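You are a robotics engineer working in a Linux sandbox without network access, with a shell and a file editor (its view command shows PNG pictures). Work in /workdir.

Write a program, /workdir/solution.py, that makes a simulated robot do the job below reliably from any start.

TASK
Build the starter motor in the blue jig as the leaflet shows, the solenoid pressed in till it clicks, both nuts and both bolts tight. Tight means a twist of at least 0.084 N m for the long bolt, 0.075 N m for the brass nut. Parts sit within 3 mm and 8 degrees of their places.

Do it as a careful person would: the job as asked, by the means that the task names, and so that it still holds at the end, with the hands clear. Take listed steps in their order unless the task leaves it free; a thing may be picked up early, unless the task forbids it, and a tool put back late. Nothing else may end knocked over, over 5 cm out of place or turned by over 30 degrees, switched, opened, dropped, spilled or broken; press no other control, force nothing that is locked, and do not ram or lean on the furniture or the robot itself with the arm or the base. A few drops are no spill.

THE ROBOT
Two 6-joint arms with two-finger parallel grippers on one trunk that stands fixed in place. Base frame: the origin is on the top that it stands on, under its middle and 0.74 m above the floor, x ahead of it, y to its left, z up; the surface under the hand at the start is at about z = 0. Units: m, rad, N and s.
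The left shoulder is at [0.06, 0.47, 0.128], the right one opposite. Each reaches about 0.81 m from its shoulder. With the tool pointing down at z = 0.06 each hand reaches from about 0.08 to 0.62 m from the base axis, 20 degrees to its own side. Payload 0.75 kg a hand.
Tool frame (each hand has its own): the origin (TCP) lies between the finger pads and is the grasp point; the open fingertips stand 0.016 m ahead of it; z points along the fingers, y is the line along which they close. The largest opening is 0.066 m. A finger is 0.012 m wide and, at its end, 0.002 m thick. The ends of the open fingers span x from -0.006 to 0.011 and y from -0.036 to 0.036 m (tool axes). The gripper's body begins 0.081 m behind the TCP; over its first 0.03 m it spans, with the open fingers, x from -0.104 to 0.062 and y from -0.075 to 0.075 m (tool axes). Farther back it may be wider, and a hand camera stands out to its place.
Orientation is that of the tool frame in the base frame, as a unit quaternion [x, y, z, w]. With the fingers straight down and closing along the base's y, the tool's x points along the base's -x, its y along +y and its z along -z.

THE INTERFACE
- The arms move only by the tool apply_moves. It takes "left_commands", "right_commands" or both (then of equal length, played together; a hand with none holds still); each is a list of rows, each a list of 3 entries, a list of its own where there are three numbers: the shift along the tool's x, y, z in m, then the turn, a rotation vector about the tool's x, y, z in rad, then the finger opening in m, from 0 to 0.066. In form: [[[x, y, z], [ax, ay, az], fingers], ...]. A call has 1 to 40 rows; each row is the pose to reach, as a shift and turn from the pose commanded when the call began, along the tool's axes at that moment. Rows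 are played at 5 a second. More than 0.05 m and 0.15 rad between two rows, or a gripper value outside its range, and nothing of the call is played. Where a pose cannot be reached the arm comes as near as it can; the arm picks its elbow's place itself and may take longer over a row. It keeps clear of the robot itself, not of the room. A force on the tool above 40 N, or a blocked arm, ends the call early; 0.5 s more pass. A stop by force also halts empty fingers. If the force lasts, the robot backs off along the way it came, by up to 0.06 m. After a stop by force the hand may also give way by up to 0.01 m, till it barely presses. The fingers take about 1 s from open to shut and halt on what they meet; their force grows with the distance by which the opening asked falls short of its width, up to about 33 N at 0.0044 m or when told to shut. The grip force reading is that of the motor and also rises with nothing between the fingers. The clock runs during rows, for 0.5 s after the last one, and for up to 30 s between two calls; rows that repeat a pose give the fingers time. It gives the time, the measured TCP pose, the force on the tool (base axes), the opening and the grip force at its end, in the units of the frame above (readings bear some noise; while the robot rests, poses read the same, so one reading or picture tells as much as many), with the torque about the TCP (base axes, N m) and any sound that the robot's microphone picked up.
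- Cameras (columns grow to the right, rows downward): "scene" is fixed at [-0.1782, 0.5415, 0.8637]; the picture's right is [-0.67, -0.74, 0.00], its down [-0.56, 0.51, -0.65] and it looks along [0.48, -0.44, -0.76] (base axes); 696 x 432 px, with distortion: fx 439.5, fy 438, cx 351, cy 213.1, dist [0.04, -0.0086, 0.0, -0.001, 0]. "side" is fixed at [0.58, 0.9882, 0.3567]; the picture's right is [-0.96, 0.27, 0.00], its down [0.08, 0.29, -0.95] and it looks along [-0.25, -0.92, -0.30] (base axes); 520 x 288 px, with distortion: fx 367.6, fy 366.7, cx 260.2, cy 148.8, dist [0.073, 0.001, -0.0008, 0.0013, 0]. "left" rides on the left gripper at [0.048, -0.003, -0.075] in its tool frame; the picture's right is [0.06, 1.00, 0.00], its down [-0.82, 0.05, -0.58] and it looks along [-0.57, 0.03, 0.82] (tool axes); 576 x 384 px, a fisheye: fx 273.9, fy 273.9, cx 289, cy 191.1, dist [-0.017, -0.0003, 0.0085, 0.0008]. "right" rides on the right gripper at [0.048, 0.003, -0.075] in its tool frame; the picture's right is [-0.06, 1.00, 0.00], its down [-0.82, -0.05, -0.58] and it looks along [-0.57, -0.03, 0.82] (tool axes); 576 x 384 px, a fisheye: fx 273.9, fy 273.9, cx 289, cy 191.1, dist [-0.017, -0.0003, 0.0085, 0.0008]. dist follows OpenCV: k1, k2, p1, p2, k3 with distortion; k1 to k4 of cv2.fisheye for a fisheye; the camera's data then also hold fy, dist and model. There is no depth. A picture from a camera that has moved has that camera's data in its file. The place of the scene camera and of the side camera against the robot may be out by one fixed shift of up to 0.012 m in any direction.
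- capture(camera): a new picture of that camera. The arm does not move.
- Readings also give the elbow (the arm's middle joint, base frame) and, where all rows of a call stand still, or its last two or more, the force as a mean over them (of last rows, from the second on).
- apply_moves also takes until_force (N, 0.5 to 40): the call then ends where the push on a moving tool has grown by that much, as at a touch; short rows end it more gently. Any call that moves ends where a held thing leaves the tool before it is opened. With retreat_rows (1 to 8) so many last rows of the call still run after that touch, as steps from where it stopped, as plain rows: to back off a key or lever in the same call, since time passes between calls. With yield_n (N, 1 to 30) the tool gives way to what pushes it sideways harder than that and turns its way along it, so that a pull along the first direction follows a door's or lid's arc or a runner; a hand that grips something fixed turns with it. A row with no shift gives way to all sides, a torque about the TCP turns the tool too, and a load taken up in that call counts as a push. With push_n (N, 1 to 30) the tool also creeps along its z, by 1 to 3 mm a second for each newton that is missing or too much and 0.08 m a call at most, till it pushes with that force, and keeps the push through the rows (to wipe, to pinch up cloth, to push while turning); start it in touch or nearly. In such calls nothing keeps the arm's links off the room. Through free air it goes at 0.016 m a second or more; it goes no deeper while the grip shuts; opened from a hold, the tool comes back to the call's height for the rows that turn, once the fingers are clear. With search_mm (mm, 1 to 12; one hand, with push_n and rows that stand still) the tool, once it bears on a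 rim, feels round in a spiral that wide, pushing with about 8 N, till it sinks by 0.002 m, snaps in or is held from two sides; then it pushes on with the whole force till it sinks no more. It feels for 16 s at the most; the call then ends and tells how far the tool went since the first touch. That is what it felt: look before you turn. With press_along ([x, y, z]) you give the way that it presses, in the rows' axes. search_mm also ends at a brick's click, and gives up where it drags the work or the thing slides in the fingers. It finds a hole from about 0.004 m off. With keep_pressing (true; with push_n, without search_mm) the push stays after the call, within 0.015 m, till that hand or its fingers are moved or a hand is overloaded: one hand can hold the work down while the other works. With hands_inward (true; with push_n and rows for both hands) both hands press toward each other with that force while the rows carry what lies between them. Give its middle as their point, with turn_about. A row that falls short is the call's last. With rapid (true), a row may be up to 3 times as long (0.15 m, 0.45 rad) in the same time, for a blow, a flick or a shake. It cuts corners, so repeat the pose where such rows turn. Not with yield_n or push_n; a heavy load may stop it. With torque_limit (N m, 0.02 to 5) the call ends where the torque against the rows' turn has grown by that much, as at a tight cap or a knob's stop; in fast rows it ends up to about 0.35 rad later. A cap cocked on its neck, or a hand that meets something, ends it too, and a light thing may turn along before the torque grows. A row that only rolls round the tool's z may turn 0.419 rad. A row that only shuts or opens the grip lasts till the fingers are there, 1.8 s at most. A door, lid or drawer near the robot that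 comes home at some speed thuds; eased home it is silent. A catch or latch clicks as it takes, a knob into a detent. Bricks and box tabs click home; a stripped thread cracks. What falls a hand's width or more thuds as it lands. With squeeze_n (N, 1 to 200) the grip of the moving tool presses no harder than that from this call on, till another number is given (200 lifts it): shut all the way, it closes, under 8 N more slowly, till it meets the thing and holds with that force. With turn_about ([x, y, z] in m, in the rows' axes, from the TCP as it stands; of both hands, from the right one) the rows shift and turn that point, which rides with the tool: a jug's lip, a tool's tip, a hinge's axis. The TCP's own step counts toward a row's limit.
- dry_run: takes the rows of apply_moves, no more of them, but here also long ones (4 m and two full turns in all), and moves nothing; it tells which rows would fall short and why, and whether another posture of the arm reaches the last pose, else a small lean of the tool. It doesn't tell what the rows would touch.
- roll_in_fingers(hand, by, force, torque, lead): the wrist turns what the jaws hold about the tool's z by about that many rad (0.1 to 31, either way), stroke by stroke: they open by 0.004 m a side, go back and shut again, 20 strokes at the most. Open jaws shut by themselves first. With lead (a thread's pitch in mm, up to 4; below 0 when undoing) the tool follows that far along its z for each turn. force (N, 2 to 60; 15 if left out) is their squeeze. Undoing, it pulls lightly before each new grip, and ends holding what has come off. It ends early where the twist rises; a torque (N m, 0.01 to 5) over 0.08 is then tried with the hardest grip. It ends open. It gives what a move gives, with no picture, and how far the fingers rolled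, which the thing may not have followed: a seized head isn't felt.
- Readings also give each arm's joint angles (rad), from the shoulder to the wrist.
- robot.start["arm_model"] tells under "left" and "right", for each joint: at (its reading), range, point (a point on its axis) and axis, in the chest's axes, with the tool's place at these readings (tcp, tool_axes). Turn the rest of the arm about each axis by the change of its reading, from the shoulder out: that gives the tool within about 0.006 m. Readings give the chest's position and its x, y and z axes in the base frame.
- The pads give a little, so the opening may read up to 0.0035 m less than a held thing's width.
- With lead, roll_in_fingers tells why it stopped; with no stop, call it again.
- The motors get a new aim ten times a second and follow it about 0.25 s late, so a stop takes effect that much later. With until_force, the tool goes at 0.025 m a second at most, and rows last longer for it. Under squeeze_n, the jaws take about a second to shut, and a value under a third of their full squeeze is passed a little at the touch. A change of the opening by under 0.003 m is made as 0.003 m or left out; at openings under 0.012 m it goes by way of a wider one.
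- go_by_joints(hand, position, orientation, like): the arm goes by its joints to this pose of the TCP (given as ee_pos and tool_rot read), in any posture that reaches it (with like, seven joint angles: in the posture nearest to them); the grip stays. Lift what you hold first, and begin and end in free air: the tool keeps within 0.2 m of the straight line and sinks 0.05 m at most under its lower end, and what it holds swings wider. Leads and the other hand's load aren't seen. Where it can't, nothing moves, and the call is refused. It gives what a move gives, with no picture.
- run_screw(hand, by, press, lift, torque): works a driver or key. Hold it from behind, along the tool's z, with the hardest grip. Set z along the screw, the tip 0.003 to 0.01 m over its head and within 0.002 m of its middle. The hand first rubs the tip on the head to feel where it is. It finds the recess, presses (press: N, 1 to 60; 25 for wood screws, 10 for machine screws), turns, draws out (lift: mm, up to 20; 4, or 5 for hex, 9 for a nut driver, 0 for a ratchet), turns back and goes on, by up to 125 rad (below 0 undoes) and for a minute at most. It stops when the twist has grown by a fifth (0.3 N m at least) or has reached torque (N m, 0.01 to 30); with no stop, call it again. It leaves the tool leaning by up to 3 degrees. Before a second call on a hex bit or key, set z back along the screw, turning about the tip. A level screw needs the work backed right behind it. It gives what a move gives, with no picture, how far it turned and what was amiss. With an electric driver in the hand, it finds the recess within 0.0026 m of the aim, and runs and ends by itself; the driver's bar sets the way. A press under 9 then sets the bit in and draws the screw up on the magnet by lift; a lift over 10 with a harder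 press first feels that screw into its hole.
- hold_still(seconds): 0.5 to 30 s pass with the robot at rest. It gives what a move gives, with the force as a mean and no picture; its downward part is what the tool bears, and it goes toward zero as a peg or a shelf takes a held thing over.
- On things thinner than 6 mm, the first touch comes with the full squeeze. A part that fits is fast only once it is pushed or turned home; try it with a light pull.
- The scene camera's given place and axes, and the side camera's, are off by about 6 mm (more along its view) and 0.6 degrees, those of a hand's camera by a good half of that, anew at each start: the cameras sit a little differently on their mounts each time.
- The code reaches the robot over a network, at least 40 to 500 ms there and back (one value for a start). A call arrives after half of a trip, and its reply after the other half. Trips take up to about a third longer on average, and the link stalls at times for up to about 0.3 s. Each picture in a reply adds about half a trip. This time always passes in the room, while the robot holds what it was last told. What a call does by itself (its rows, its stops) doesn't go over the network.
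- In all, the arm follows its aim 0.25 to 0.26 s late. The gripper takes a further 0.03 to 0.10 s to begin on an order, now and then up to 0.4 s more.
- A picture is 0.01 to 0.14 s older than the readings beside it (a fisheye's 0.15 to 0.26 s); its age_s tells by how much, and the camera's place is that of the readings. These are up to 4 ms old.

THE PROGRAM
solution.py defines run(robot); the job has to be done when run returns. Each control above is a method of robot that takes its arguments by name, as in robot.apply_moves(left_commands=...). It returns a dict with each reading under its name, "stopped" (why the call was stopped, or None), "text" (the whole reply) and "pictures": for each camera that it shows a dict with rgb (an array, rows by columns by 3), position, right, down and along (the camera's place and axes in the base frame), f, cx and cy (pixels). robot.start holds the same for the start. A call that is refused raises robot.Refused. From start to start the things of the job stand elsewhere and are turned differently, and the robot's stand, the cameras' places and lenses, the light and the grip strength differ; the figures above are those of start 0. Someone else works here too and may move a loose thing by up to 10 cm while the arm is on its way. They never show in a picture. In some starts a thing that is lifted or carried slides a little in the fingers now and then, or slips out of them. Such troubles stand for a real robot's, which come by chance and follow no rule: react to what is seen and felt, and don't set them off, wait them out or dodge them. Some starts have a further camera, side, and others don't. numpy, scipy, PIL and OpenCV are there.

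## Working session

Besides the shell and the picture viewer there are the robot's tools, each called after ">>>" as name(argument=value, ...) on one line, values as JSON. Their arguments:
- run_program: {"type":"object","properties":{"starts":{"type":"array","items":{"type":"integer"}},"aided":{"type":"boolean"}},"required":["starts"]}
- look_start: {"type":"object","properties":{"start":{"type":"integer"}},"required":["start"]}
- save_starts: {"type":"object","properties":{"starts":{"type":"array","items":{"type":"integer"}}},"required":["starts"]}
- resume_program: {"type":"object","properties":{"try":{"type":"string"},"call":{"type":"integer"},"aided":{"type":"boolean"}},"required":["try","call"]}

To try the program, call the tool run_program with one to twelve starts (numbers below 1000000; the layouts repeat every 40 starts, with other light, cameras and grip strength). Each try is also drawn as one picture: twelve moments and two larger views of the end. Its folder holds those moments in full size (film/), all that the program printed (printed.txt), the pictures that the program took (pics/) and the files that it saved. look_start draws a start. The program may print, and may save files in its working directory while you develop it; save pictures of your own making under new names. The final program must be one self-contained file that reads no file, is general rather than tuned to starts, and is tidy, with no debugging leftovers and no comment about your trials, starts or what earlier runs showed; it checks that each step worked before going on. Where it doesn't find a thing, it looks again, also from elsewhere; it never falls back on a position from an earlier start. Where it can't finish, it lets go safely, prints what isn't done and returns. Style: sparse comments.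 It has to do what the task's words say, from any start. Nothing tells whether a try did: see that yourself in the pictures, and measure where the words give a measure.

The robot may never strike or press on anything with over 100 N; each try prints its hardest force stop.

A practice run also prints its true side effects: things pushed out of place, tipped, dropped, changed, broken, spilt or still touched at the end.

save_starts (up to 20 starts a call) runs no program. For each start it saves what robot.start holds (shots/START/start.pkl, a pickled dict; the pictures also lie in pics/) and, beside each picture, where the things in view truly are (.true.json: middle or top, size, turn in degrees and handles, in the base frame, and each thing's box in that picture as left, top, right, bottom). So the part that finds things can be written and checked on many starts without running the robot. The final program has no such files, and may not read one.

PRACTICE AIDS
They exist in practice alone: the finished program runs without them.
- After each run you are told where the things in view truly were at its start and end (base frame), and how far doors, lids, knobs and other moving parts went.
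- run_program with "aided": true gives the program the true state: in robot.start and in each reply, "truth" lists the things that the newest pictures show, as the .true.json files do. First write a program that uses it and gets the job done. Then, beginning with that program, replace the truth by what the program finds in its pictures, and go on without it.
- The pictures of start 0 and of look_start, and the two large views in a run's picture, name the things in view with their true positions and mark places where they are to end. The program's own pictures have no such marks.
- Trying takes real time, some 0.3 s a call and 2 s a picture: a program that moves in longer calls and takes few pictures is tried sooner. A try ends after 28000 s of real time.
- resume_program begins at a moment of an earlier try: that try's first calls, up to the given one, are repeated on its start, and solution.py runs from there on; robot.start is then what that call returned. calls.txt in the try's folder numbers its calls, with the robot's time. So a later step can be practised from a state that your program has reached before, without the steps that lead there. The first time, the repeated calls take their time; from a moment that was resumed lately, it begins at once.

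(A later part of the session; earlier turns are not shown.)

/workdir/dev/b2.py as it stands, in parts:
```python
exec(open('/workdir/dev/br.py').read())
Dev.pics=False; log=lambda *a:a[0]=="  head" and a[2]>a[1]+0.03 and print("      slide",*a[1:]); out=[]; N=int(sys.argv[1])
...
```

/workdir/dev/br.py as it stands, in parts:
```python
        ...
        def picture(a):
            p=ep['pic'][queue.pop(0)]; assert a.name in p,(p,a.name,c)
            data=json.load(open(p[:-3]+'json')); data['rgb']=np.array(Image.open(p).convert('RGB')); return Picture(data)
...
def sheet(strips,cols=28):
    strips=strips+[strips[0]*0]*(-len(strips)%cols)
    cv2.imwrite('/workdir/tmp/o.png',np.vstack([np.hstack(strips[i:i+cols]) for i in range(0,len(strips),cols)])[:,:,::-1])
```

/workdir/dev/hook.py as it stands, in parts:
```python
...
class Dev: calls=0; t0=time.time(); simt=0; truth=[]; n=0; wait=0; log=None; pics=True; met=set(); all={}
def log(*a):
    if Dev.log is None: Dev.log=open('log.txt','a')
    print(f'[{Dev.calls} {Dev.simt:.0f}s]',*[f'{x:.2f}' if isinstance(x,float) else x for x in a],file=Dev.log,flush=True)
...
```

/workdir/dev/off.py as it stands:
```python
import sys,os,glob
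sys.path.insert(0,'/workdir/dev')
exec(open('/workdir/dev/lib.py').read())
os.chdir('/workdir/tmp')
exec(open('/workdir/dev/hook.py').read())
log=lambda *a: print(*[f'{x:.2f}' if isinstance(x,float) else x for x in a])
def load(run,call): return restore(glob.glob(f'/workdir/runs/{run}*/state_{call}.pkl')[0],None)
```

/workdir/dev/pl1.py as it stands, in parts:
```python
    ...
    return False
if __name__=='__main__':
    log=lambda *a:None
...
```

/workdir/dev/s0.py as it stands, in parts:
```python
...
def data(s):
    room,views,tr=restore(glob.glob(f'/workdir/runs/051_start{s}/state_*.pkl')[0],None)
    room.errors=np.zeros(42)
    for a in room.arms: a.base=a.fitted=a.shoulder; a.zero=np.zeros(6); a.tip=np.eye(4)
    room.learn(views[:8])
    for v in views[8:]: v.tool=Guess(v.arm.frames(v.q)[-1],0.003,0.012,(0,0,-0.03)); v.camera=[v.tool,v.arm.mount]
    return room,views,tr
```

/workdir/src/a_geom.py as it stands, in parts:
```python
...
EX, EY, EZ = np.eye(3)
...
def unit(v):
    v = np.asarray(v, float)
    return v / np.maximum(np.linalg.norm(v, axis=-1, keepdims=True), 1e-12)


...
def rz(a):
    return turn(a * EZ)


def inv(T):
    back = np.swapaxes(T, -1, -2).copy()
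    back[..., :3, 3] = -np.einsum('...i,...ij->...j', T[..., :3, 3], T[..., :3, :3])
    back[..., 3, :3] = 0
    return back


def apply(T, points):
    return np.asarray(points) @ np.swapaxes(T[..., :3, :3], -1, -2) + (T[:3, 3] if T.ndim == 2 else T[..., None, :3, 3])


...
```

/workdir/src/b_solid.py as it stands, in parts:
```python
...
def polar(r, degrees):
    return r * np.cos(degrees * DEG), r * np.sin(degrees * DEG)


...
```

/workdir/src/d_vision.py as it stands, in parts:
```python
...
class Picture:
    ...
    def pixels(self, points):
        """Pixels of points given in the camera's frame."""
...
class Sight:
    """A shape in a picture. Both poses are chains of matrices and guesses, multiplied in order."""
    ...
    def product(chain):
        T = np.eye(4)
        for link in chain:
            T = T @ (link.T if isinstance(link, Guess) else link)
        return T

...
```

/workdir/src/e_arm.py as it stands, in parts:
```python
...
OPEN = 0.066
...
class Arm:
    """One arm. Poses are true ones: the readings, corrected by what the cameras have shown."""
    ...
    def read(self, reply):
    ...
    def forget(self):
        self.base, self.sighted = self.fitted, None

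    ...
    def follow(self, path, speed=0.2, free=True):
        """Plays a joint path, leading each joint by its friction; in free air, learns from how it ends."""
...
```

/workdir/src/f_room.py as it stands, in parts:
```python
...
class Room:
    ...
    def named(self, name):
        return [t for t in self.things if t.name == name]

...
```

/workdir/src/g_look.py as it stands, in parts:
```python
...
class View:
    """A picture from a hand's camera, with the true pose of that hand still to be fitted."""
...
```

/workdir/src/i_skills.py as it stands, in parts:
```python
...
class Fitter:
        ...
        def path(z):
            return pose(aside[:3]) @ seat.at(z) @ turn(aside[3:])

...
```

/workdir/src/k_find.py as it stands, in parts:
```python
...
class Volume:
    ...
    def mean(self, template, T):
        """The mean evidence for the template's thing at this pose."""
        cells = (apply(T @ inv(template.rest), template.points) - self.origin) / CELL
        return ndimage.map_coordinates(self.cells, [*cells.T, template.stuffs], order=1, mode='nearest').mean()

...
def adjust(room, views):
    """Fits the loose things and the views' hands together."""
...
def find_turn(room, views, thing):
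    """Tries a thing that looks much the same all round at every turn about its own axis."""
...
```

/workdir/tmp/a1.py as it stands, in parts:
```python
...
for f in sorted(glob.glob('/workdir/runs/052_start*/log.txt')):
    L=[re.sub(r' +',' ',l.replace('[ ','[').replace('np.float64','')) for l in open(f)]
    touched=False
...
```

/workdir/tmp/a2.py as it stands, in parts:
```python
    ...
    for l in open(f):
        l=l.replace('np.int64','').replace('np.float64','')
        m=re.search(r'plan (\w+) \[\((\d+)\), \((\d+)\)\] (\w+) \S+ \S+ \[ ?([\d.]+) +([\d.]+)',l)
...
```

```bash
cd /workdir; cat src/k_survey.py; cat dev/hook.py; cat dev/ov.py
```

```text
# ---------------------------------------------------------------- finding the parts

WAYS_OF_LOOKING = (-EZ, unit((-0.3, 0.6, -1)))


def view_of(room, arm, target, distances=(0.3, 0.34), rises=(55, 65, 77, 89), way=-EZ):
    """Brings the hand's camera to the target, looking along this way if it can; gives a list of one view or none."""
    q, frames = viewpoints(arm, target, distances, rises, 0.15)
    cost = 0.5 * np.abs((q - arm.q) * [1, 1, 1, 1, 1, 0.5]).max(1) - np.minimum(slack(q) / 0.2, 1)
    q = q[np.argsort(cost + 8 * np.linalg.norm(frames[:, :3, 3] - target, axis=1) - 3 * frames[:, :3, 2] @ way)]
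    if len(q):
        room.make_way(arm, q[:1])
    if arm.opening < OPEN:
        room.rise(arm)
        arm.set_fingers(OPEN)
    if not room.visit(arm, q):
        return []
    arm.forget()
    return [View(arm)]


def look_round(room, arm, way=-EZ):
    """Views of the arm's half of the bench."""
    targets = [(0.1, 0.2), (0.18, 0.08), (0.3, 0.12), (0.43, 0.07), (0.46, 0.2), (0.58, 0.27), (0.58, 0.44), (0.45, 0.54),
               (0.42, 0.37), (0.3, 0.54), (0.28, 0.4), (0.27, 0.26), (0.14, 0.31)]
    views = [view for x, y in targets for view in view_of(room, arm, np.array([x, y * arm.side, 0]), way=way)]
    room.park(arm)
    return views


def nearest_view(room, target, **wishes):
    """A view from the hand on the target's side or, failing that, from the other one."""
    for arm in sorted(room.arms, key=lambda arm: -arm.side * target[1]):
        if not arm.held and (views := view_of(room, arm, target, **wishes)):
            return views
    return []


def find_leaflet(room, jig):
    """Fits the leaflet, which stands behind the jig and before the wall."""
    behind = jig.T @ rz(np.pi / 2)
    room.wall = np.r_[behind[:3, 0], behind[:3, 0] @ behind[:3, 3] + 0.405]
    picture = Picture(room.robot.capture(camera='scene')['pictures']['scene'])
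    leaflet = Guess(behind @ shift(0.22, -0.02), (0.012, 0.04, 0.002), (0.003, 0.003, 0.03))
    sights = [Sight(picture, [picture.given], shape_of('leaflet'), [leaflet])]
    hunt(sights, leaflet, 10000)
    fit(sights, [leaflet])
    log('leaflet', tw(inv(behind) @ leaflet.T), sights[0].match())
    return Thing('leaflet', leaflet.T)


def wake(room):
    """Calibrates both arms at the jig; gives the views taken for that."""
    views = []
    for arm in room.arms:
        arm.find_aim()
        calibrate_mount(arm, room)
    for arm in room.arms:
        room.park(arm)
    jig = find_jig(room)
    room.things += [jig, find_leaflet(room, jig)]
    for arm in room.arms:
        calibrate_arm(room, arm, jig, views)
        room.park(arm)
    return views


def survey(room, names):
    """Finds these things, looking over the bench again from another side while any is missing."""
    views = wake(room)
    room.things += [Thing(name, shift(0.5), lost=True) for name in names]
    for way in WAYS_OF_LOOKING:
        for arm in room.arms:
            views += look_round(room, arm, way * (1, arm.side, 1))
        recognise(room, views)
        room.learn(views)
        if not any(t.lost for t in room.things):
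            break
    for thing in room.things:
        if thing.name in TURNED and not thing.lost:
            find_turn(room, views, thing)
    room.floor = 0.0


def search(room, thing, way, shunned):
    """Looks for a lost thing round its last place, then farther off, then all over the bench, but not at shunned spots."""
    views, last = [], np.clip(thing.middle, (0.12, -0.55, 0), (0.6, 0.55, 0))
    for arm in room.arms:
        room.rise(arm)
    for radius, count in ((0.07, 3), (0.16, 6), (None, 0)):
        for angle in range(count):
            views += nearest_view(room, last + (*polar(radius, 360 * angle / count), 0), way=way)
        for arm in room.arms * (not count):
            views += look_round(room, arm, way * (1, arm.side, 1))
        with contextlib.suppress(Trouble):
            recognise(room, views, shunned)
        if not thing.lost:
            return


def examine(room, thing):
    """Looks at a part from close by, from two sides, unless it plainly stands as it was found."""
    plain = lean_of(thing.T) < 0.1 and not PARTS[thing.name].keyed and thing.name not in TURNED
    if thing.examined or plain:
        return
    views, axis = [], heading(thing.T[:3, 2] if lean_of(thing.T) > 0.5 else -thing.middle)
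    for angle in (-50, 50):
        way = -unit((*polar(1, axis / DEG + angle), 1.3))
        views += nearest_view(room, thing.middle, distances=(0.19, 0.23), rises=(45, 55, 70), way=way)
    if views:
        before = thing.T
        adjust(room, views)
        if thing.name in TURNED:
            find_turn(room, views, thing)
        seen = agreement(settle(room, views, thing, 0.001, 0.03))
        log('examine', thing.name, len(views), tw(inv(before) @ thing.T), seen, lean_of(thing.T) / DEG)
        if seen < 0.3:
            thing.T, thing.lost = before, True
            raise Trouble(f"the {thing.name} isn't where it was")
    thing.examined = True


# ---- dev hooks
import pickle, time, os, sys, io, traceback
np.set_printoptions(precision=1, suppress=True, linewidth=170)
import collections
NAMES=collections.defaultdict(str,{'nose casting':'nose','pinion clutch':'pinion','ring gear':'ring','planet carrier':'carrier','planet gear':'planet','bearing plate':'bearing','armature':'armature','magnet barrel':'barrel','solenoid plunger':'plunger','brush plate':'brushes','brush cover':'cover','new solenoid':'solenoid','long bolt':'bolt','brass nut':'nut','square block':'pad','bolt block':'stand'})
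class Dev: calls=0; t0=time.time(); simt=0; truth=[]; n=0; wait=0; log=None; pics=True; met=set(); all={}
def log(*a):
    if Dev.log is None: Dev.log=open('log.txt','a')
    print(f'[{Dev.calls} {Dev.simt:.0f}s]',*[f'{x:.2f}' if isinstance(x,float) else x for x in a],file=Dev.log,flush=True)
def tw(T): x=untwist(T); return np.r_[x[:3]/MM,x[3:]/DEG]
class Proxy:
    def __init__(s,r): s._r=r; s.start=r.start; s.Refused=r.Refused; Dev.truth=r.start.get('truth',[])
    def __getattr__(s,n):
        f=getattr(s._r,n)
        def g(**k):
            if Dev.simt>globals().get('MAXTIME',1e9)+150 and not getattr(Dev,'halted',0): Dev.halted=1; raise Halt()
            t=time.time(); r=f(**k); Dev.wait+=time.time()-t; Dev.calls+=1; Dev.simt=r.get('time',Dev.simt)
            if r.get('truth'):
                Dev.truth=r['truth']
                for t in Dev.truth:
                    Dev.all[t['name'],tuple(t['centre'])]=t
                    if t['name'] not in Dev.met: Dev.met.add(t['name']); open('met.txt','a').write(str(t)+'\n')
            odd=[l for l in r['text'].split('\n') if ('short' in l or not l.startswith(('left_','right_','time','chest','left ','right '))) and l.strip() and 'stops so far' not in l and not l.startswith('stopped')]
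            if r['stopped'] or (odd and n!='capture'): log('  reply',n,r['stopped'],' | '.join(odd)[:400])
            return r
        return g
class Pk(pickle.Pickler):
    def persistent_id(s,o):
        if isinstance(o,Proxy): return 'robot'
        if isinstance(o,Shape): return next(n[5:] for n in list(globals()) if n.startswith('make_') and n[5:] in Dev.shapes and shape_of(n[5:]) is o)
        if isinstance(o,type) and o.__name__ in globals() and globals()[o.__name__] is o and o.__module__==Arm.__module__: return 'class:'+o.__name__
Dev.shapes={n[5:] for n in list(globals()) if n.startswith('make_') and n!='make_way'}
def checkpoint(obj,tag):
    with open(f'state_{Dev.calls}.pkl','wb') as f: Pk(f).dump((obj,Dev.calls))
    log('CHECKPOINT',tag,Dev.calls,f'real {time.time()-Dev.t0:.0f} wait {Dev.wait:.0f} cpu {time.process_time():.0f}')
def restore(path,robot):
    u=pickle.Unpickler(open(path,'rb')); 
    class U(pickle.Unpickler):
        def persistent_load(s,k): return robot if k=='robot' else globals()[k[6:]] if k.startswith('class:') else shape_of(k)
    obj,Dev.calls=U(open(path,'rb')).load()
    if isinstance(obj,tuple): return obj
    for a in obj.room.arms: a.__dict__.setdefault('pressing',False); a.__dict__.setdefault('popped',False)
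    obj.__dict__.setdefault('clicked',None); obj.room.posts[obj.room.posts[:,3]==0.19,3]=0.175
    if not hasattr(obj.room,'sounds'):
        obj.room.sounds=[] if any(a=='click' for a,_ in obj.todo) else ['snap']
        for a in obj.room.arms: a.sounds=obj.room.sounds
        obj.catch=next((x for a,x in obj.todo if a=='click'),obj.clicked)
    for t in obj.room.things: t.__dict__.setdefault('tries',0)
    for _,x in obj.todo: x.__dict__.setdefault('screwing',None); x.__dict__.setdefault('catches',0); y=next(y for y in seats() if y.name==x.name); x.gates,x.slop,x.ways=y.gates,y.slop,y.ways
    return obj
def overlay(sights,tag):
    pics={}
    for s in sights: pics.setdefault(id(s.picture),[]).append(s)
    Dev.n+=1; out=[]
    for ss in pics.values():
        pic=ss[0].picture; im=cv2.resize((255*(pic.rgb/255.)**0.75).astype(np.uint8),None,fx=2,fy=2,interpolation=cv2.INTER_CUBIC)
        for s in ss:
            if len(s.k)<1: continue
            uv=((pic.pixels(apply(s.relative(),s.shape.points[s.k]))+0.25)*2).round().astype(int); uv=uv[((uv>=0)&(uv<pic.size*2-1)).all(1)]
            c=(255,0,0) if any(isinstance(l,Guess) for l in s.place) else (0,255,0)
            im[uv[:,1],uv[:,0]]=c; im[uv[:,1],uv[:,0]+1]=c; im[uv[:,1]+1,uv[:,0]]=c
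        out.append(im[:768,:1152])
    if out: os.makedirs('ov',exist_ok=True); cv2.imwrite(f'ov/{Dev.calls:04d}_{Dev.n}{tag}.jpg',np.hstack(out)[:,:,::-1],[1,88])
_fit=fit
def fit(sights,guesses,*a,**k):
    _fit(sights,guesses,*a,**k)
    if Dev.pics: overlay(sights,'')
_learn=Room.learn
def learn(self,views):
    _learn(self,views); r=np.array([tw(inv(v.arm.frames(v.q)[-1])@v.tool.T) for v in views]); log('learn',len(views),np.sqrt((r**2).mean(0)),'trunk',tw(twist(self.errors[36:]))[[0,1,5]])
Room.learn=learn
def truepose(t):
    sh=shape_of(NAMES[t['name']]); R=rz(t['yaw']*DEG)
    if t['name']=='brush plate': R=R@turn(-t['tilt']*DEG*np.cross(EZ,unit((*EYE,0))))
    return pose(t['centre'])@R@pose(-sh.middle)

_route=Room.route
def route(self,arm,goal,level,*a):
    t=time.process_time(); p=_route(self,arm,goal,level,*a)
    if arm.held: T=arm.frames(p)[-1]@arm.grip; log('route',level,len(p),'tilt',float(np.arccos(np.clip(T[:,2,2],-1,1)).max()/DEG),arm.q,goal,time.process_time()-t)
    return p
Room.route=route

WEIGH=True
def weigh(arm,T):
    if not WEIGH or PARTS[arm.held.name].weight<1: return
    fs=[]
    for z in (0.03,0.0,0.03,0.0): arm.go(shift(z=z)@T,0.06); fs.append(arm.force[2])
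    log('weigh',arm.held.name,np.array(fs),np.mean(fs))

def dev_screw(s): return [(t['centre'][2],t['yaw']) for t in Dev.truth if NAMES[t['name']]==s.name and norm(t['centre']-s.middle)<0.016]

def dev_true(room,thing,T):
    n=[t for t in Dev.truth if t['name']=='nose casting']; mine=room.named('nose')
    if n and mine and mine[0].seated: Dev.off=mine[0].middle-n[0]['centre']
    m=apply(T,thing.shape.middle)-getattr(Dev,'off',0)
    return [('est-true',(m-t['centre'])/MM,t['tilt'],round(lean_of(T)/DEG,1)) for t in Dev.truth if NAMES[t['name']]==thing.name and norm(t['centre']-m)<0.02]
Dev.tried=[]

_follow=Arm.follow
def follow(self,path,speed=0.2,free=True):
    r=dict(call=Dev.calls,name=self.name,q0=self.q,a0=self.aimed,sag=self.sag,play=self.play,doubt=self.doubt,load=self.load,free=free,speed=speed,adrift=self.adrift,tail=self._paced(np.array(path),speed)[-8:],held=self.held and self.held.name)
    whole=_follow(self,path,speed,free)
    r.update(whole=whole,q1=self.q,a1=self.aimed,force=self.force)
    with open('follow.pkl','ab') as f: pickle.dump(r,f)
    return whole
Arm.follow=follow
import sys,glob,cv2,numpy as np
# usage: ov.py run cols scale crop(x0,y0,x1,y1 or -) prefixes...
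run,cols,sc,crop=sys.argv[1],int(sys.argv[2]),float(sys.argv[3]),sys.argv[4]
d=sorted(glob.glob(f'/workdir/runs/{run}*'))[0]; fs=sorted(glob.glob(d+'/ov/*.jpg'),key=lambda f:int(f.split('_')[-1].split('.')[0])); ims=[]
for p in sys.argv[5:]:
    c=[f for f in fs if int(f.split('/')[-1][:4])==int(p)]
    if not c: print('none',p); continue
    im=cv2.imread(c[-1])
    for k in range(0,im.shape[1],1152):
        x=im[:,k:k+1152]
        if crop!='-': a=list(map(int,crop.split(','))); x=x[a[1]:a[3],a[0]:a[2]]
        x=cv2.resize(x,None,fx=sc,fy=sc,interpolation=cv2.INTER_AREA if sc<1 else cv2.INTER_CUBIC); cv2.putText(x,p,(3,14),0,0.5,(0,255,255),1); ims.append(x)
h=max(i.shape[0] for i in ims); w=max(i.shape[1] for i in ims); out=np.zeros((-(-len(ims)//cols)*h,cols*w,3),np.uint8)
for k,i in enumerate(ims): out[k//cols*h:k//cols*h+i.shape[0],k%cols*w:k%cols*w+i.shape[1]]=i
cv2.imwrite('/workdir/tmp/o.png',out)
```

```bash
cd /workdir; cat dev/br.py; sed -n 1,120p src/d_vision.py; ls runs/057_start181/pics | tail -5; cat runs/057_start181/pics/$(ls runs/057_start181/pics | tail -2 | head -1)
```

```text
# replays the looks at held bolts
exec(open('/workdir/dev/off.py').read())
import re,json
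from PIL import Image
def episodes(run):
    d=glob.glob(f'/workdir/runs/{run}*')[0]; L=open(d+'/log.txt',errors='ignore').read().split('\n')
    caps=[int(l.split()[0]) for l in open(d+'/calls.txt') if 'capture' in l]
    pics=sorted([f for f in glob.glob(d+'/pics/*.png') if not os.path.basename(f).startswith('000')],key=lambda f:int(os.path.basename(f).split('_')[0]))
    pic=dict(zip(caps,pics)); F=[]
    with open(d+'/follow.pkl','rb') as f:
        try:
            while 1: F.append(pickle.load(f))
        except EOFError: pass
    out=[]; ep=None
    for l in L:
        m=re.match(r'\[(\d+) ',l)
        if not m: continue
        c=int(m[1])
        if 'CHECKPOINT' in l:
            ep=dict(run=run,call=c,ev=[],pic=pic,F=F,caps=caps) if 'place bolt' in l else None
            if ep: out.append(ep)
        elif ep is None: continue
        elif '] plan ' in l:
            if 'k' in ep: ep=None; continue
            ep['arm']=l.split()[3]; ep['k']=tuple(map(int,re.findall(r'int64\((\d+)\)',l)))
        elif '] gap ' in l: ep['gap']=float(l.split()[3])/1000
        elif '] held bolt' in l and not ep['ev']: ep['ev'].append((c,1,None))
        elif '] over bolt' in l:
            rest=l.split(']',2)[2]; n=len(rest.split('[')[0].split()); m=re.search(r'array\(\[(.*?)\]\), (\d+), ([\d.]+)',rest)
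            ep['ev'].append((c,n,m and (np.array(eval(m[1])),int(m[2]),float(m[3]))))
    return [e for e in out if len(e['ev'])>1]
def replay(ep,each,most=14):
    job=load(ep['run'],ep['call']); room=job.room; seat=job.todo[0][1]; seat.find_in(room); f=job.fitter
    arm=next(a for a in room.arms if a.name==ep['arm']); other=room.other(arm); arm.forget(); other.forget()
    thing=min([t for t in room.named('bolt') if not t.seated],key=lambda t:norm(t.middle-seat.on.middle))
    grasp=PARTS['bolt'].tools[ep['k']]
    if ep['gap']<0.0101: grasp=rz(-wrap(heading(grasp[:3,1])-np.pi/2,np.pi/3))@grasp
    arm.gap=ep['gap']; other.gap=OPEN; arm.hold(thing,inv(grasp),0.0104,0.2)
    def setq(c):
        for a in room.arms:
            r=[r for r in ep['F'] if r['name']==a.name and r['call']<c]
            if r and not np.array_equal(a.q,r[-1]['q1']): a.q=r[-1]['q1']
    for c,n,tr in ep['ev'][:most]:
        cs=[x for x in ep['caps'] if x<=c][-n:]; queue=list(cs); setq(cs[0])
        def picture(a):
            p=ep['pic'][queue.pop(0)]; assert a.name in p,(p,a.name,c)
            data=json.load(open(p[:-3]+'json')); data['rgb']=np.array(Image.open(p).convert('RGB')); return Picture(data)
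        Arm.picture=picture; f.watch=lambda *a: setq(queue[0])
        Dev.calls=c
        if n==1: f.look_held(arm); continue
        kept=[]; st=Fitter.study
        def study(*a,**k): kept[:]=st(f,*a,**k); return list(kept)
        f.study=study
        try: (f.look_through if arm.foot[2]-seat.at(0)[2,3]<0.08 else f.look_over)(arm,seat,n==3)
        except IndexError: pass
        [setattr(x,'place',[arm.part]) for x in kept if x.thing is thing]; each(c,arm,seat,tr,kept)
def strip(s,scale=3.2,half=11,z0=-10,z1=140):
    M=s.relative(); eye=inv(M)[:3,3]; side=unit(np.cross(EZ,eye))
    u,z=np.meshgrid(np.arange(-half,half,1/scale),np.arange(z1,z0,-1/scale))
    uv=s.picture.pixels(apply(M,(u[...,None]*side+z[...,None]*EZ)*MM)).astype('f4')
    im=(255*(cv2.remap(s.picture.rgb,uv,None,cv2.INTER_CUBIC)/255.)**0.8).astype(np.uint8)
    for x in (-2.5,2.5):
        im[int((z1-134)*scale):int(z1*scale):5,int(round((half+x)*scale))]=(255,0,0)
    for zz in (0,134): im[int((z1-zz)*scale),::5]=(255,0,0)
    im[:,0]=0
    return im
def sheet(strips,cols=28):
    strips=strips+[strips[0]*0]*(-len(strips)%cols)
    cv2.imwrite('/workdir/tmp/o.png',np.vstack([np.hstack(strips[i:i+cols]) for i in range(0,len(strips),cols)])[:,:,::-1])

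# ---------------------------------------------------------------- pictures and model fitting

class Picture:
    def __init__(self, data):
        self.rgb = np.asarray(data['rgb'], np.uint8)
        self.size = np.array(self.rgb.shape[1::-1])
        self.focal = np.array([data['f'], data.get('fy', data['f'])])
        self.centre = np.array([data['cx'], data['cy']])
        self.dist = np.array(data.get('dist', np.zeros(5)), float)
        self.fisheye = data.get('model') == 'fisheye'
        axes = np.array([data['right'], data['down'], data['along']]).T
        self.given = pose(data['position'], Rotation.from_matrix(axes).as_matrix())
        self.blocked = np.zeros(self.rgb.shape[:2], np.uint8)
        if self.fisheye:
            self.blocked += 1
            cv2.circle(self.blocked, tuple(int(c) for c in self.centre), 280, 0, -1)

    @property
    @functools.lru_cache(5)
    def slopes(self):
        tone = np.sqrt(cv2.GaussianBlur(self.rgb.astype('f4'), (0, 0), 0.7) + 6) * 20
        tone = cv2.transform(tone, np.array([[0.3, 0.5, 0.2], [0.7, 0, -0.7], [-0.4, 0.8, -0.4]], 'f4'))
        return [cv2.Scharr(tone, -1, *d, scale=1 / 32) for d in ((1, 0), (0, 1))]

    @property
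    @functools.lru_cache(8)
    def ridges(self):
        """Edge strength (0 to 255), blurred and sharp, for each of eight directions of the normal."""
        gx, gy = self.slopes
        xx, xy, yy = (np.einsum('ijk,ijk->ij', a, b) for a, b in ((gx, gx), (gx, gy), (gy, gy)))
        maps = np.zeros((2, 8, *xx.shape), np.uint8)
        for i, (c, s) in enumerate(polar(1, 22.5 * i) for i in range(8)):
            across = float(c * c) * xx + float(2 * c * s) * xy + float(s * s) * yy
            g = np.sqrt(np.maximum(2.5 * across - 1.5 * (xx + yy), 0))
            g = (255 * g / (g + 5)).astype(np.uint8)
            maps[:, i] = cv2.GaussianBlur(cv2.dilate(g, None), (0, 0), 1.8), g
        maps[:, :, self.blocked > 0] = maps[:, :, [0, -1]] = maps[:, :, :, [0, -1]] = 40
        return maps

    def strength(self, pixels, normals, sharp):
        """Mean edge strength, 0 to 1, of outlines given as (..., n, 2) pixels."""
        ways = np.round(np.arctan2(normals[..., 1], normals[..., 0]) * 8 / np.pi).astype(int) % 8
        u, v = (np.clip((pixels[..., a] + 0.5).astype(int), 0, self.size[a] - 1) for a in (0, 1))
        return self.ridges[int(sharp)][ways, v, u].mean(-1) / 255

    def pixels(self, points):
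        """Pixels of points given in the camera's frame."""
        x, y, z = np.moveaxis(points, -1, 0)
        k = self.dist
        if self.fisheye:
            r = np.maximum(np.hypot(x, y), 1e-9)
            angle = np.minimum(np.arctan2(r, z), 1.5)
            a2 = angle * angle
            scale = angle * (1 + a2 * (k[0] + a2 * (k[1] + a2 * (k[2] + a2 * k[3])))) / r
            return np.stack([x * scale, y * scale], -1) * self.focal + self.centre
        z = np.maximum(z, 0.4 * np.hypot(x, y) + 1e-9)
        x, y = x / z, y / z
        r2 = np.minimum(x * x + y * y, 1.5)
        scale = 1 + r2 * (k[0] + r2 * (k[1] + r2 * k[4]))
        return np.stack([x * scale + 2 * k[2] * x * y + k[3] * (r2 + 2 * x * x),
                         y * scale + 2 * k[3] * x * y + k[2] * (r2 + 2 * y * y)], -1) * self.focal + self.centre

    def rays(self, pixels):
        """Unit directions of pixels in the camera's frame."""
        want = flat = (np.asarray(pixels, float) - self.centre) / self.focal
        for _ in range(4):
            r = np.maximum(np.linalg.norm(flat, axis=-1, keepdims=True), 1e-9)
            rays = np.concatenate([flat * np.sin(r) / r, np.cos(r)] if self.fisheye else [flat, r * 0 + 1], -1)
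            flat = flat + want - (self.pixels(rays) - self.centre) / self.focal
        return unit(rays)

    def shows(self, pixels):
        inside = ((pixels > 2) & (pixels < self.size - 3)).all(-1)
        u, v = np.moveaxis(np.where(inside[..., None], pixels + 0.5, 0).astype(int), -1, 0)
        return inside & (self.blocked[v, u] == 0)

    def contrast(self, pixels, normals):
        """Strength of the edges that cross the normals at these (n, m, 2) pixels."""
        where = pixels.astype('f4')
        gx, gy = (cv2.remap(g, where, None, cv2.INTER_LINEAR) for g in self.slopes)
        nx, ny = normals.T.astype('f4')[:, :, None, None]
        across, along = gx * nx + gy * ny, gy * nx - gx * ny
        return np.sqrt(np.maximum((across * across - 1.5 * along * along).sum(-1), 0))


def in_sight(picture, shape, M, points, normals, screens):
    """Which surface points of a shape at M (camera frame) the picture shows."""
    seen = picture.shows(picture.pixels(apply(M, points)))
    lifted = points + normals * shape.cell * 1.1
    for other, N in [(shape, M), *screens]:
        k = np.flatnonzero(seen)
        back = inv(N)
        seen[k] = ~other.hides(apply(back @ M, lifted[k]), back[:3, 3])
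    return seen


def outline(picture, shape, M, screens=(), most=400):
    """Indices of the shape's edge samples that should show as edges."""
    eye = inv(M)[:3, 3].astype('f4')
    a, b = np.einsum('fij,ij->fi', shape.faces, eye - shape.points)
    k = np.flatnonzero(np.where(shape.crease, (a > 0) | (b > 0), a * b < 0))
    k = k[picture.shows(picture.pixels(apply(M, shape.points[k])))][:3 * most]
    return k[in_sight(picture, shape, M, shape.points[k], unit(shape.faces[:, k].sum(0)), screens)][:most]


def across_edges(picture, shape, M, k):
    """Pixels of edge samples, the normals there, and how a twist of the shape moves the pixels."""
    points = shape.points[k].astype(float)
    steps = np.r_[np.zeros((1, 3)), np.eye(3) * 1e-5][:, None]
    pixels = picture.pixels(apply(M, points + steps))
    motion = np.moveaxis(pixels[1:] - pixels[0], 0, -1) / 1e-5
    along = unit(np.einsum('npa,na->np', motion, shape.tangents[k]))
    return pixels[0], along[:, ::-1] * [1, -1], np.concatenate([motion, np.cross(points[:, None], motion)], -1)


class Guess:
    """A pose to be fitted, with its spread (m and rad) about a pivot, along the outer frame's axes."""

    def __init__(self, T, place, angle, pivot=(0, 0, 0)):
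985_right.png
990_right.json
990_right.png
995_right.json
995_right.png
{"position": [0.3457, -0.1118, 0.2896], "right": [-0.4729, -0.8807, -0.0283], "down": [-0.7626, 0.3929, 0.5138], "along": [-0.4413, 0.2646, -0.8575], "f": 273.9, "cx": 289.0, "cy": 191.1, "fy": 273.9, "dist": [-0.017, -0.0003, 0.0085, 0.0008], "model": "fisheye", "age_s": 0.173}
```

```bash
cd /workdir; cat > dev/cv1.py <<'E'
# replays the examination of the cover
exec(open('/workdir/dev/br.py').read())
def cover_cases():
    for d in sorted(glob.glob('/workdir/runs/05[3-9]*')+glob.glob('/workdir/runs/06*')):
        if not os.path.exists(d+'/follow.pkl'): continue
        L=open(d+'/log.txt',errors='ignore').read().split('\n')
        cp=[int(l[1:].split()[0]) for l in L if 'CHECKPOINT place cover' in l]; ex=[int(l[1:].split()[0]) for l in L if '] examine cover 2' in l]
        if not cp or not ex: continue
        caps=[int(l.split()[0]) for l in open(d+'/calls.txt') if 'capture' in l]
        pics=sorted([f for f in glob.glob(d+'/pics/*.png') if not os.path.basename(f).startswith('000')],key=lambda f:int(os.path.basename(f).split('_')[0]))
        if len(pics)!=len(caps): continue
        pic=dict(zip(caps,pics)); F=[]
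        with open(d+'/follow.pkl','rb') as f:
            try:
                while 1: F.append(pickle.load(f))
            except EOFError: pass
        job=load(os.path.basename(d),cp[0]); room=job.room; views=[]
        for c in [x for x in caps if x<=ex[0]][-2:]:
            for a in room.arms:
                r=[r for r in F if r['name']==a.name and r['call']<c]
                if r: a.q=r[-1]['q1']
                a.forget(); a.gap=OPEN
            p=pic[c]; data=json.load(open(p[:-3]+'json')); data['rgb']=np.array(Image.open(p).convert('RGB'))
            Arm.picture=lambda a: Picture(data)
            views.append(View(next(a for a in room.arms if a.name in os.path.basename(p))))
        yield os.path.basename(d),room,views,room.named('cover')[0]
if __name__=='__main__':
    Dev.pics=False; ims=[]; keep=[]
    for name,room,views,cover in cover_cases():
        adjust(room,views); find_turn(room,views,cover); keep.append((name,[(v.picture,Sight.product(v.camera)) for v in views],cover.T))
        for v in views:
            M=inv(Sight.product(v.camera))@cover.T; c=v.picture.pixels(apply(M,(0,0,0.015)))
            im=cv2.getRectSubPix(v.picture.rgb,(130,130),tuple(map(float,c))); im=cv2.resize((255*(im/255.)**0.6).astype(np.uint8),None,fx=2,fy=2,interpolation=cv2.INTER_CUBIC)
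            u=((v.picture.pixels(apply(M,np.r_[polar(0.045,13),0]))-c+65)*2).astype(int); cv2.circle(im,tuple(map(int,u)),4,(255,0,0),-1)
            cv2.putText(im,name,(3,14),0,0.45,(0,0,255),1); ims.append(im)
    sheet(ims,8)
E
python3 dev/cv1.py 2>&1 | cut -c1-150 | tail -30
```

```text
turn cover [173 173  89  79  78  80  73  73  69  72  75 153 153 153  68  69  71  71  64  68  66  78  93 174]
turn cover [146 146  72  62  74  80  73  67  61  61  82 140 139 138  69  66  69  67  62  66  62  61  82 146]
turn cover [113 112  53  53  60  58  53  55  58  59  57 118 118 118  47  46  55  53  46  46  45  46  59 113]
turn cover [123 123  38  34  37  39  31  44  45  37  52 116 116 116  37  37  42  39  42  36  40  41  54 123]
turn cover [141 141  66  70  70  66  68  75  78  80  80 155 155 155  81  80  71  75  66  64  68  72  67 141]
turn cover [140 140  71  67  64  66  63  68  68  70  69 129 129 129  64  55  62  57  61  65  64  64  74 140]
turn cover [151 151  76  74  69  63  66  68  62  53  55 145 144 145  79  72  77  79  79  79  75  78  91 151]
turn cover [135 135  72  55  46  50  57  72  63  64  76 142 142 142  67  64  62  75  73  67  62  61  82 135]
turn cover [110 110  50  46  39  44  47  38  35  43  47 125 125 125  45  35  31  31  43  43  34  36  50 107]
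turn cover [151 151  60  62  58  66  57  59  47  48  40 135 135 135  61  56  63  67  75  72  73  69  75 151]
turn cover [129 130  64  53  55  51  49  48  47  47  67 102 102 102  53  39  45  36  50  55  52  51  68 129]
turn cover [139 138  63  61  64  66  63  67  61  60  64 139 139 139  61  60  61  66  63  62  61  64  71 139]
```

View /workdir/tmp/o.png

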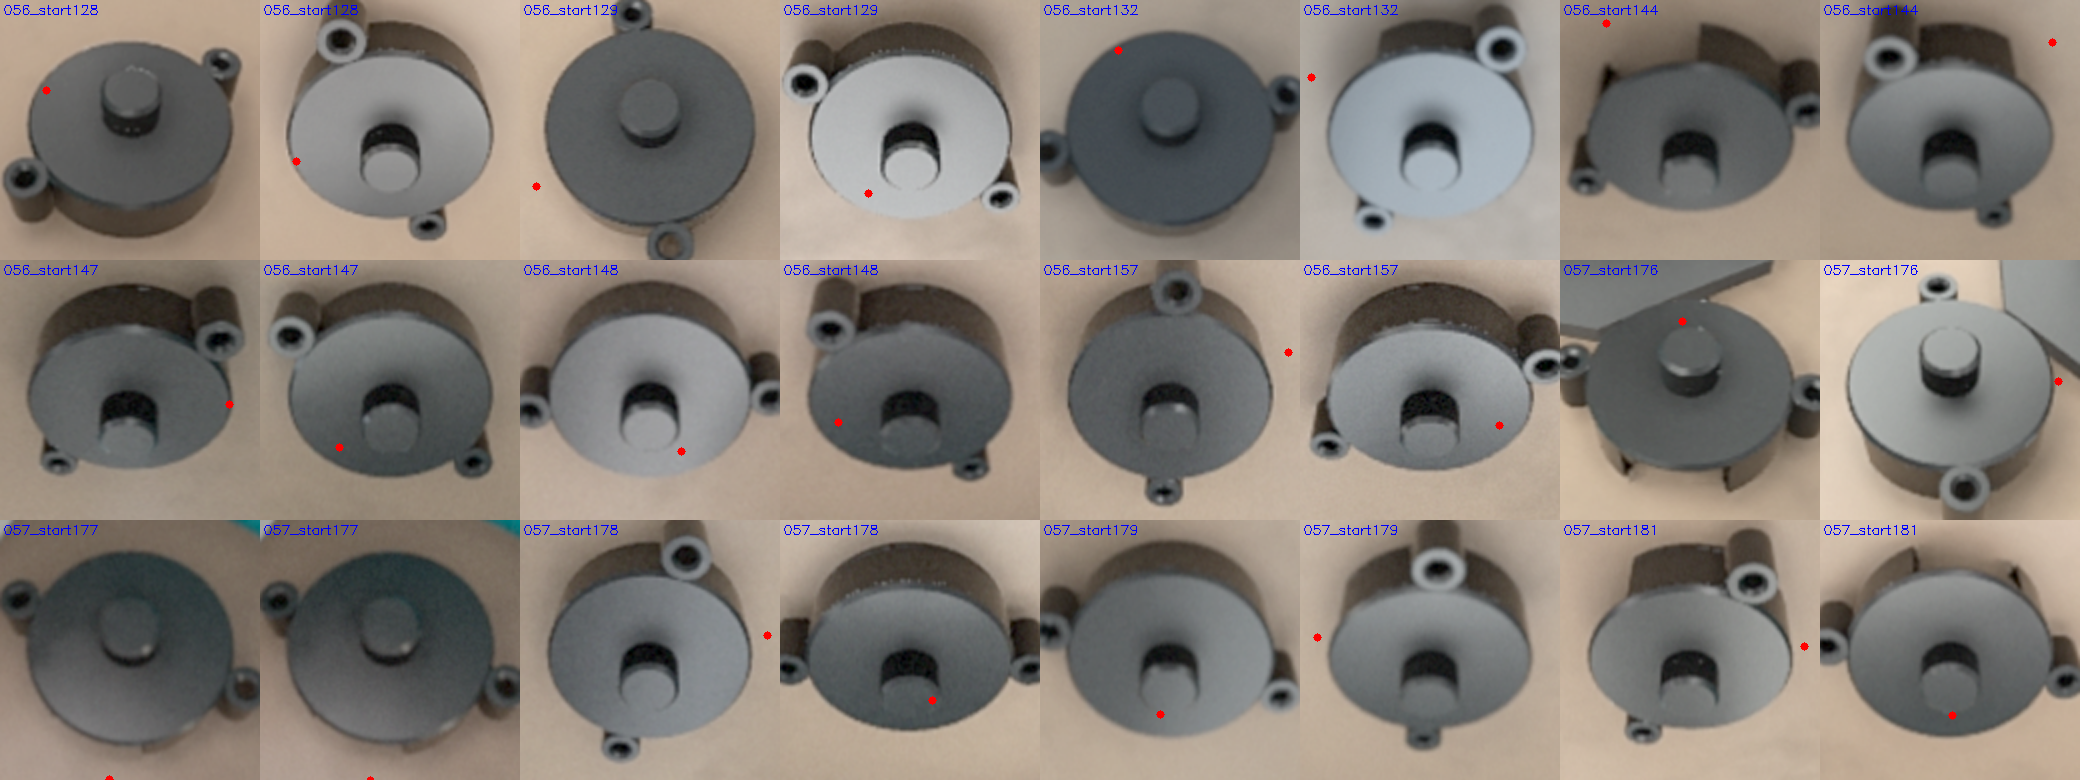

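```bash
cd /workdir; cp -r src tmp/src_bak9; cat > dev/cv2.py <<'E'
__name__='x'
exec(open('/workdir/dev/cv1.py').read())
Dev.pics=False; log=lambda *a:0
def wall(view,T):
    out=np.array([np.r_[polar(1,a),0] for a in range(-20,50,5)])
    eye=apply(inv(T),Sight.product(view.camera)[:3,3])
    pts=np.array([out*r+z*EZ for r,z in ((0.0354,0.005),(0.0354,0.01),(0.0354,0.015),(0.042,0),(0.046,0))])
    pix=view.picture.pixels(apply(inv(Sight.product(view.camera))@T,pts))
    tone=np.log(cv2.remap(cv2.GaussianBlur(view.picture.rgb,(0,0),0.7),pix.astype('f4'),None,cv2.INTER_LINEAR).mean(-1)+6)
    facing=(unit(eye-pts[0])*out).sum(-1)
    k=facing>0.2
    return k.sum(), facing[k].sum().round(1), (np.round(np.percentile(tone[:3,k].mean(0)-tone[3:,k].mean(0),[10,50,90]),2).tolist() if k.any() else '')
for name,room,views,cover in cover_cases():
    adjust(room,views); find_turn(room,views,cover)
    print(name,'chosen',[wall(v,cover.T) for v in views],'| other',[wall(v,cover.T@rz(np.pi)) for v in views])
E
python3 dev/cv2.py 2>&1 | sed 's/np.int64//g; s/np.float64//g; s/((0), (0.0), ..)/-/g'
```

```text
Traceback (most recent call last):
  File "/workdir/dev/cv2.py", line 2, in <module>
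    exec(open('/workdir/dev/cv1.py').read())
    ~~~~^^^^^^^^^^^^^^^^^^^^^^^^^^^^^^^^^^^^
  File "<string>", line 2, in <module>
  File "<string>", line 2, in <module>
  File "<string>", line 3, in <module>
  File "<string>", line 2, in <module>
  File "/workdir/src/a_geom.py", line 11, in <module>
    import cv2
  File "/workdir/dev/cv2.py", line 2, in <module>
    exec(open('/workdir/dev/cv1.py').read())
    ~~~~^^^^^^^^^^^^^^^^^^^^^^^^^^^^^^^^^^^^
  File "<string>", line 2, in <module>
  File "<string>", line 2, in <module>
  File "<string>", line 3, in <module>
  File "<string>", line 2, in <module>
  File "/workdir/src/a_geom.py", line 18, in <module>
    cv2.setNumThreads(1)
    ^^^^^^^^^^^^^^^^^
AttributeError: module 'x' has no attribute 'setNumThreads' (consider renaming '/workdir/dev/cv2.py' if it has the same name as a library you intended to import)
```

```bash
cd /workdir; mv dev/cv2.py dev/cw2.py; rm -rf dev/__pycache__; python3 dev/cw2.py 2>&1 | sed 's/np.int64//g; s/np.float64//g; s/((0), (0.0), ..)/-/g'
```

```text
056_start128 chosen [-, -] | other [((6), (1.8), [-1.14, -1.03, -0.92]), ((5), (1.4), [-1.29, -1.14, -1.0])]
056_start129 chosen [-, -] | other [-, ((11), (3.7), [-1.3, -1.17, -0.97])]
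056_start132 chosen [-, ((3), (0.8), [-0.35, -0.34, -0.32])] | other [-, -]
056_start144 chosen [((10), (4.2), [-1.12, -0.42, -0.39]), ((7), (2.6), [-1.49, -0.75, -0.34])] | other [-, -]
056_start147 chosen [-, -] | other [((6), (2.0), [-1.36, -1.17, -0.93]), ((11), (3.7), [-1.39, -1.23, -0.94])]
056_start148 chosen [-, -] | other [((13), (4.8), [-1.33, -1.25, -1.04]), ((10), (4.1), [-1.56, -1.39, -0.97])]
056_start157 chosen [-, -] | other [-, ((10), (4.1), [-1.56, -1.4, -1.11])]
057_start176 chosen [-, -] | other [((14), (4.9), [-1.08, -0.41, -0.32]), ((2), (0.5), [-0.97, -0.93, -0.9])]
057_start177 chosen [-, -] | other [-, -]
057_start178 chosen [-, -] | other [-, ((14), (6.7), [-1.65, -1.56, -1.34])]
057_start179 chosen [-, -] | other [((14), (5.3), [-1.3, -1.22, -1.09]), ((2), (0.5), [-1.07, -1.03, -0.98])]
057_start181 chosen [-, -] | other [((3), (0.8), [-0.27, -0.23, -0.22]), ((14), (5.3), [-1.25, -0.76, -0.53])]
```

```bash
cd /workdir; cat dev/u4.py | head -80; cat dev/pl1.py; ls shots | wc -l
```

```text
exec(open('/workdir/dev/mock.py').read())
L=[]; log=lambda *a:L.append(a)
job,m=mock('052_start45',755)
for _ in range(10):
    action,seat=job.todo[0]
    if action=='place':
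        _t=Fitter.take
        def take(self,arm,thing,grasp,width,*a): m.width=width; _t(self,arm,thing,grasp,width,*a)
        Fitter.take=take
    else:
        m.width=THREADS[seat.name].flats; m.turned=getattr(seat,'tt',0); m.total=0.0075/THREADS[seat.name].pitch*6.28
    n=m.n; L.clear(); t=time.time(); getattr(job,action)(seat); job.todo.pop(0); job.mend(); seat.tt=m.turned*(action!='place')
    if action=='place': Fitter.take=_t
    print(action,seat.name,m.n-n,'calls',sum(a[0]=='stroke' for a in L),'strokes',round(time.time()-t,1),seat.screwing and round(seat.screwing.left*1e3,2),[a[1] for a in L if 'TROUBLE' in a[0]])
job.clear_away()
exec(open('/workdir/dev/off.py').read())
import time
def chain(job,name,T=None,steps=4):
    room=job.room; seat=next(s for a,s in job.todo if s.name==name and a=='place'); seat.find_in(room)
    thing=next(t for t in room.named(name) if not t.seated)
    if T is not None: thing.T=T
    thing.lost=False
    for i in range(steps):
        t=time.time(); plan=Plan(room,thing,seat)
        try: arm,k,way,direct=plan.pick([])
        except Trouble as e: print('  FAIL',e,f'{time.time()-t:.1f}s'); return False
        tool=thing.T@plan.part.tools[k]
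        print(f'  {name} lean {lean_of(thing.T)/DEG:.0f} at',thing.middle/MM,arm.name,'tool lean',round(lean_of(tool@DOWN)/DEG),direct,f'{time.time()-t:.1f}s')
        if direct: return True
        arm.q=arm.solve(shift(z=0.03)@tool); arm.hold(thing,inv(plan.part.tools[k]),plan.part.widths[k],1)
        try: goal,_=plan.goal_on_bench(arm)
        except Trouble as e: print('  FAIL',e); arm.release(); return False
        print('   set down with tool lean',round(lean_of(goal@inv(arm.grip)@DOWN)/DEG))
        arm.release(); thing.T=goal; arm.q=np.array([-0.2 * arm.side, -0.45, 1.9, 0, 1.3, 0])
    return False
if __name__=='__main__':
    log=lambda *a:None
    chain(load('056_start147',133),'pinion')
    chain(load('056_start146',235),'carrier',shift(0.321,0.4225)@shape_of('carrier').resting(-EZ))
    chain(load('056_start129',158),'pinion',shift(0.26,0.102)@shape_of('pinion').resting(-EZ))
40
```

```bash
cd /workdir; cat dev/mock.py; ls shots/0 shots/0/pics; python3 - <<'E'
import json,glob
print(json.load(open(glob.glob('/workdir/shots/0/pics/*scene.true.json')[0])) if glob.glob('/workdir/shots/0/pics/*scene.true.json') else glob.glob('/workdir/shots/0/*/*'))
E
```

```text
exec(open('/workdir/dev/off.py').read())
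Dev.pics=False
st=pickle.load(open(sorted(glob.glob('/workdir/shots/*/start.pkl'))[0],'rb'))
class Mock:
    class Refused(Exception): pass
    def __init__(s,job):
        s.job=job; s.aim={a.name:a.aim.copy() for a in job.room.arms}; s.gap={a.name:a.gap for a in job.room.arms}; s.width=0.02; s.turned=0; s.total=99; s.n=0
    def reply(s,stopped=None):
        r={'stopped':stopped,'text':stopped or 'snap'}; s.n+=1
        for a in s.job.room.arms:
            q=joints_for(inv(a.shoulder)@s.aim[a.name])-a.sag; T=links(a.shoulder,q)[-1]; n=a.name
            r.update({n+'_ee_pos':T[:3,3],n+'_tool_rot':Rotation.from_matrix(T[:3,:3]).as_quat(),n+'_joint angles':np.insert(q*np.where(np.array(JOINT_AXES)==2,-a.side,1),2,0),n+'_finger_gap':s.gap[n],n+'_wrist_force':[0,0,0],n+'_torque':[0,0,0],n+'_grip_force':1})
        return r
    def apply_moves(s,**k):
        for n in ('left','right'):
            rows=k.get(n+'_commands')
            if rows:
                assert 1<=len(rows)<=40
                X=np.array([[0]*6]+[r[0]+r[1] for r in rows]); d=np.diff(X,axis=0)
                assert np.linalg.norm(d[:,:3],axis=1).max()<0.05
                if 'torque_limit' in k:
                    assert np.abs(d[:,5]).max()<0.419
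                    if rows[-1][2]==0:
                        if s.turned+X[-1,5]>s.total: s.aim[n]=s.aim[n]@rz(s.total-s.turned); s.turned=s.total; return s.reply('the torque grew')
                        s.turned+=X[-1,5]
                s.aim[n]=s.aim[n]@twist(X[-1]); s.gap[n]=max(rows[-1][2],s.width if s.gap[n]>=s.width else 0)
        return s.reply()
    def go_by_joints(s,hand,position,orientation,like): s.aim[hand]=pose(position,Rotation.from_quat(orientation).as_matrix()); return s.reply()
    def capture(s,camera): return {'pictures':st['pictures']}
def mock(run,call):
    job=load(run,call); m=Mock(job); job.room.robot=m
    for a in job.room.arms: a.robot=m
    return job,m
_f=fit
def fit(sights,guesses,*a):
    was=[g.T for g in guesses]; _f(sights,guesses,*a)
    for g,T in zip(guesses,was): g.T=g.prior; g.spread=g.spread*0.01
_h=hunt
def hunt(s,g,*a): _h(s,g,200); g.T=g.prior
agreement=lambda *a:0.6
def dev_trouble(job): import traceback; traceback.print_exc(limit=-2)
shots/0:
pics
start.pkl

shots/0/pics:
000_left.json
000_left.png
000_left.true.json
000_right.json
000_right.png
000_right.true.json
000_scene.json
000_scene.png
000_scene.true.json
000_side.json
000_side.png
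000_side.true.json
{'time_s': 0.0, 'things': [{'name': 'nose casting', 'centre': [0.236, 0.27, 0.035], 'size': [0.156, 0.104, 0.07], 'yaw': -78.0, 'tilt': 0, 'foot_top_z': [0.0, 0.07], 'box': [289, 256, 340, 322]}, {'name': 'pinion clutch', 'centre': [0.402, 0.225, 0.038], 'size': [0.04, 0.04, 0.076], 'yaw': -6.0, 'tilt': 0, 'foot_top_z': [0.0, 0.076], 'box': [278, 220, 294, 245]}, {'name': 'ring gear', 'centre': [0.4, 0.526, 0.013], 'size': [0.06, 0.06, 0.025], 'yaw': 11.0, 'tilt': 0, 'foot_top_z': [0.0, 0.025], 'box': [157, 302, 190, 333]}, {'name': 'planet carrier', 'centre': [0.663, 0.429, 0.038], 'size': [0.043, 0.043, 0.076], 'yaw': -55.0, 'tilt': 0, 'foot_top_z': [0.0, 0.077], 'box': [141, 203, 161, 228]}, {'name': 'planet gear', 'centre': [0.599, 0.306, 0.006], 'size': [0.018, 0.018, 0.012], 'yaw': 108.0, 'tilt': 0, 'foot_top_z': [0.0, 0.012], 'box': [211, 209, 220, 218]}, {'name': 'planet gear', 'centre': [0.135, 0.29, 0.006], 'size': [0.018, 0.018, 0.012], 'yaw': -6.0, 'tilt': 0, 'foot_top_z': [0.0, 0.012], 'box': [334, 328, 344, 340]}, {'name': 'planet gear', 'centre': [0.204, 0.434, 0.006], 'size': [0.018, 0.018, 0.012], 'yaw': 86.0, 'tilt': 0, 'foot_top_z': [0.0, 0.012]}, {'name': 'bearing plate', 'centre': [0.265, 0.526, 0.005], 'size': [0.054, 0.054, 0.01], 'yaw': -9.0, 'tilt': 0, 'foot_top_z': [0.0, 0.01], 'box': [193, 352, 222, 379]}, {'name': 'armature', 'centre': [0.303, 0.45, 0.06], 'size': [0.045, 0.045, 0.12], 'yaw': -107.0, 'tilt': 0, 'foot_top_z': [0.0, 0.12], 'box': [211, 304, 237, 331]}, {'name': 'magnet barrel', 'centre': [0.532, -0.331, 0.045], 'size': [0.066, 0.066, 0.09], 'yaw': -131.0, 'tilt': 0, 'foot_top_z': [0.0, 0.09], 'box': [392, 94, 417, 130]}, {'name': 'solenoid plunger', 'centre': [0.414, -0.249, 0.022], 'size': [0.022, 0.022, 0.044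], 'yaw': 80.0, 'tilt': 0, 'foot_top_z': [0.0, 0.044], 'box': [409, 141, 418, 156]}, {'name': 'brush plate', 'centre': [0.202, 0.062, 0.009], 'size': [0.108, 0.066, 0.031], 'yaw': -123.0, 'tilt': 8, 'foot_top_z': [-0.014, 0.033], 'box': [369, 243, 412, 267]}, {'name': 'brush cover', 'centre': [0.376, -0.396, 0.02], 'size': [0.071, 0.099, 0.039], 'yaw': -168.0, 'tilt': 0, 'foot_top_z': [0.0, 0.039], 'box': [443, 123, 468, 145]}, {'name': 'new solenoid', 'centre': [0.307, -0.248, 0.026], 'size': [0.053, 0.053, 0.097], 'yaw': 43.0, 'tilt': 91, 'foot_top_z': [-0.001, 0.054], 'box': [425, 156, 461, 176]}, {'name': 'long bolt', 'centre': [0.433, 0.034, 0.071], 'size': [0.013, 0.013, 0.134], 'yaw': -101.0, 'tilt': 1, 'foot_top_z': [0.004, 0.139], 'box': [332, 159, 338, 188]}, {'name': 'long bolt', 'centre': [0.426, -0.009, 0.071], 'size': [0.013, 0.013, 0.134], 'yaw': -101.0, 'tilt': 0, 'foot_top_z': [0.004, 0.139], 'box': [348, 153, 353, 182]}]}
```

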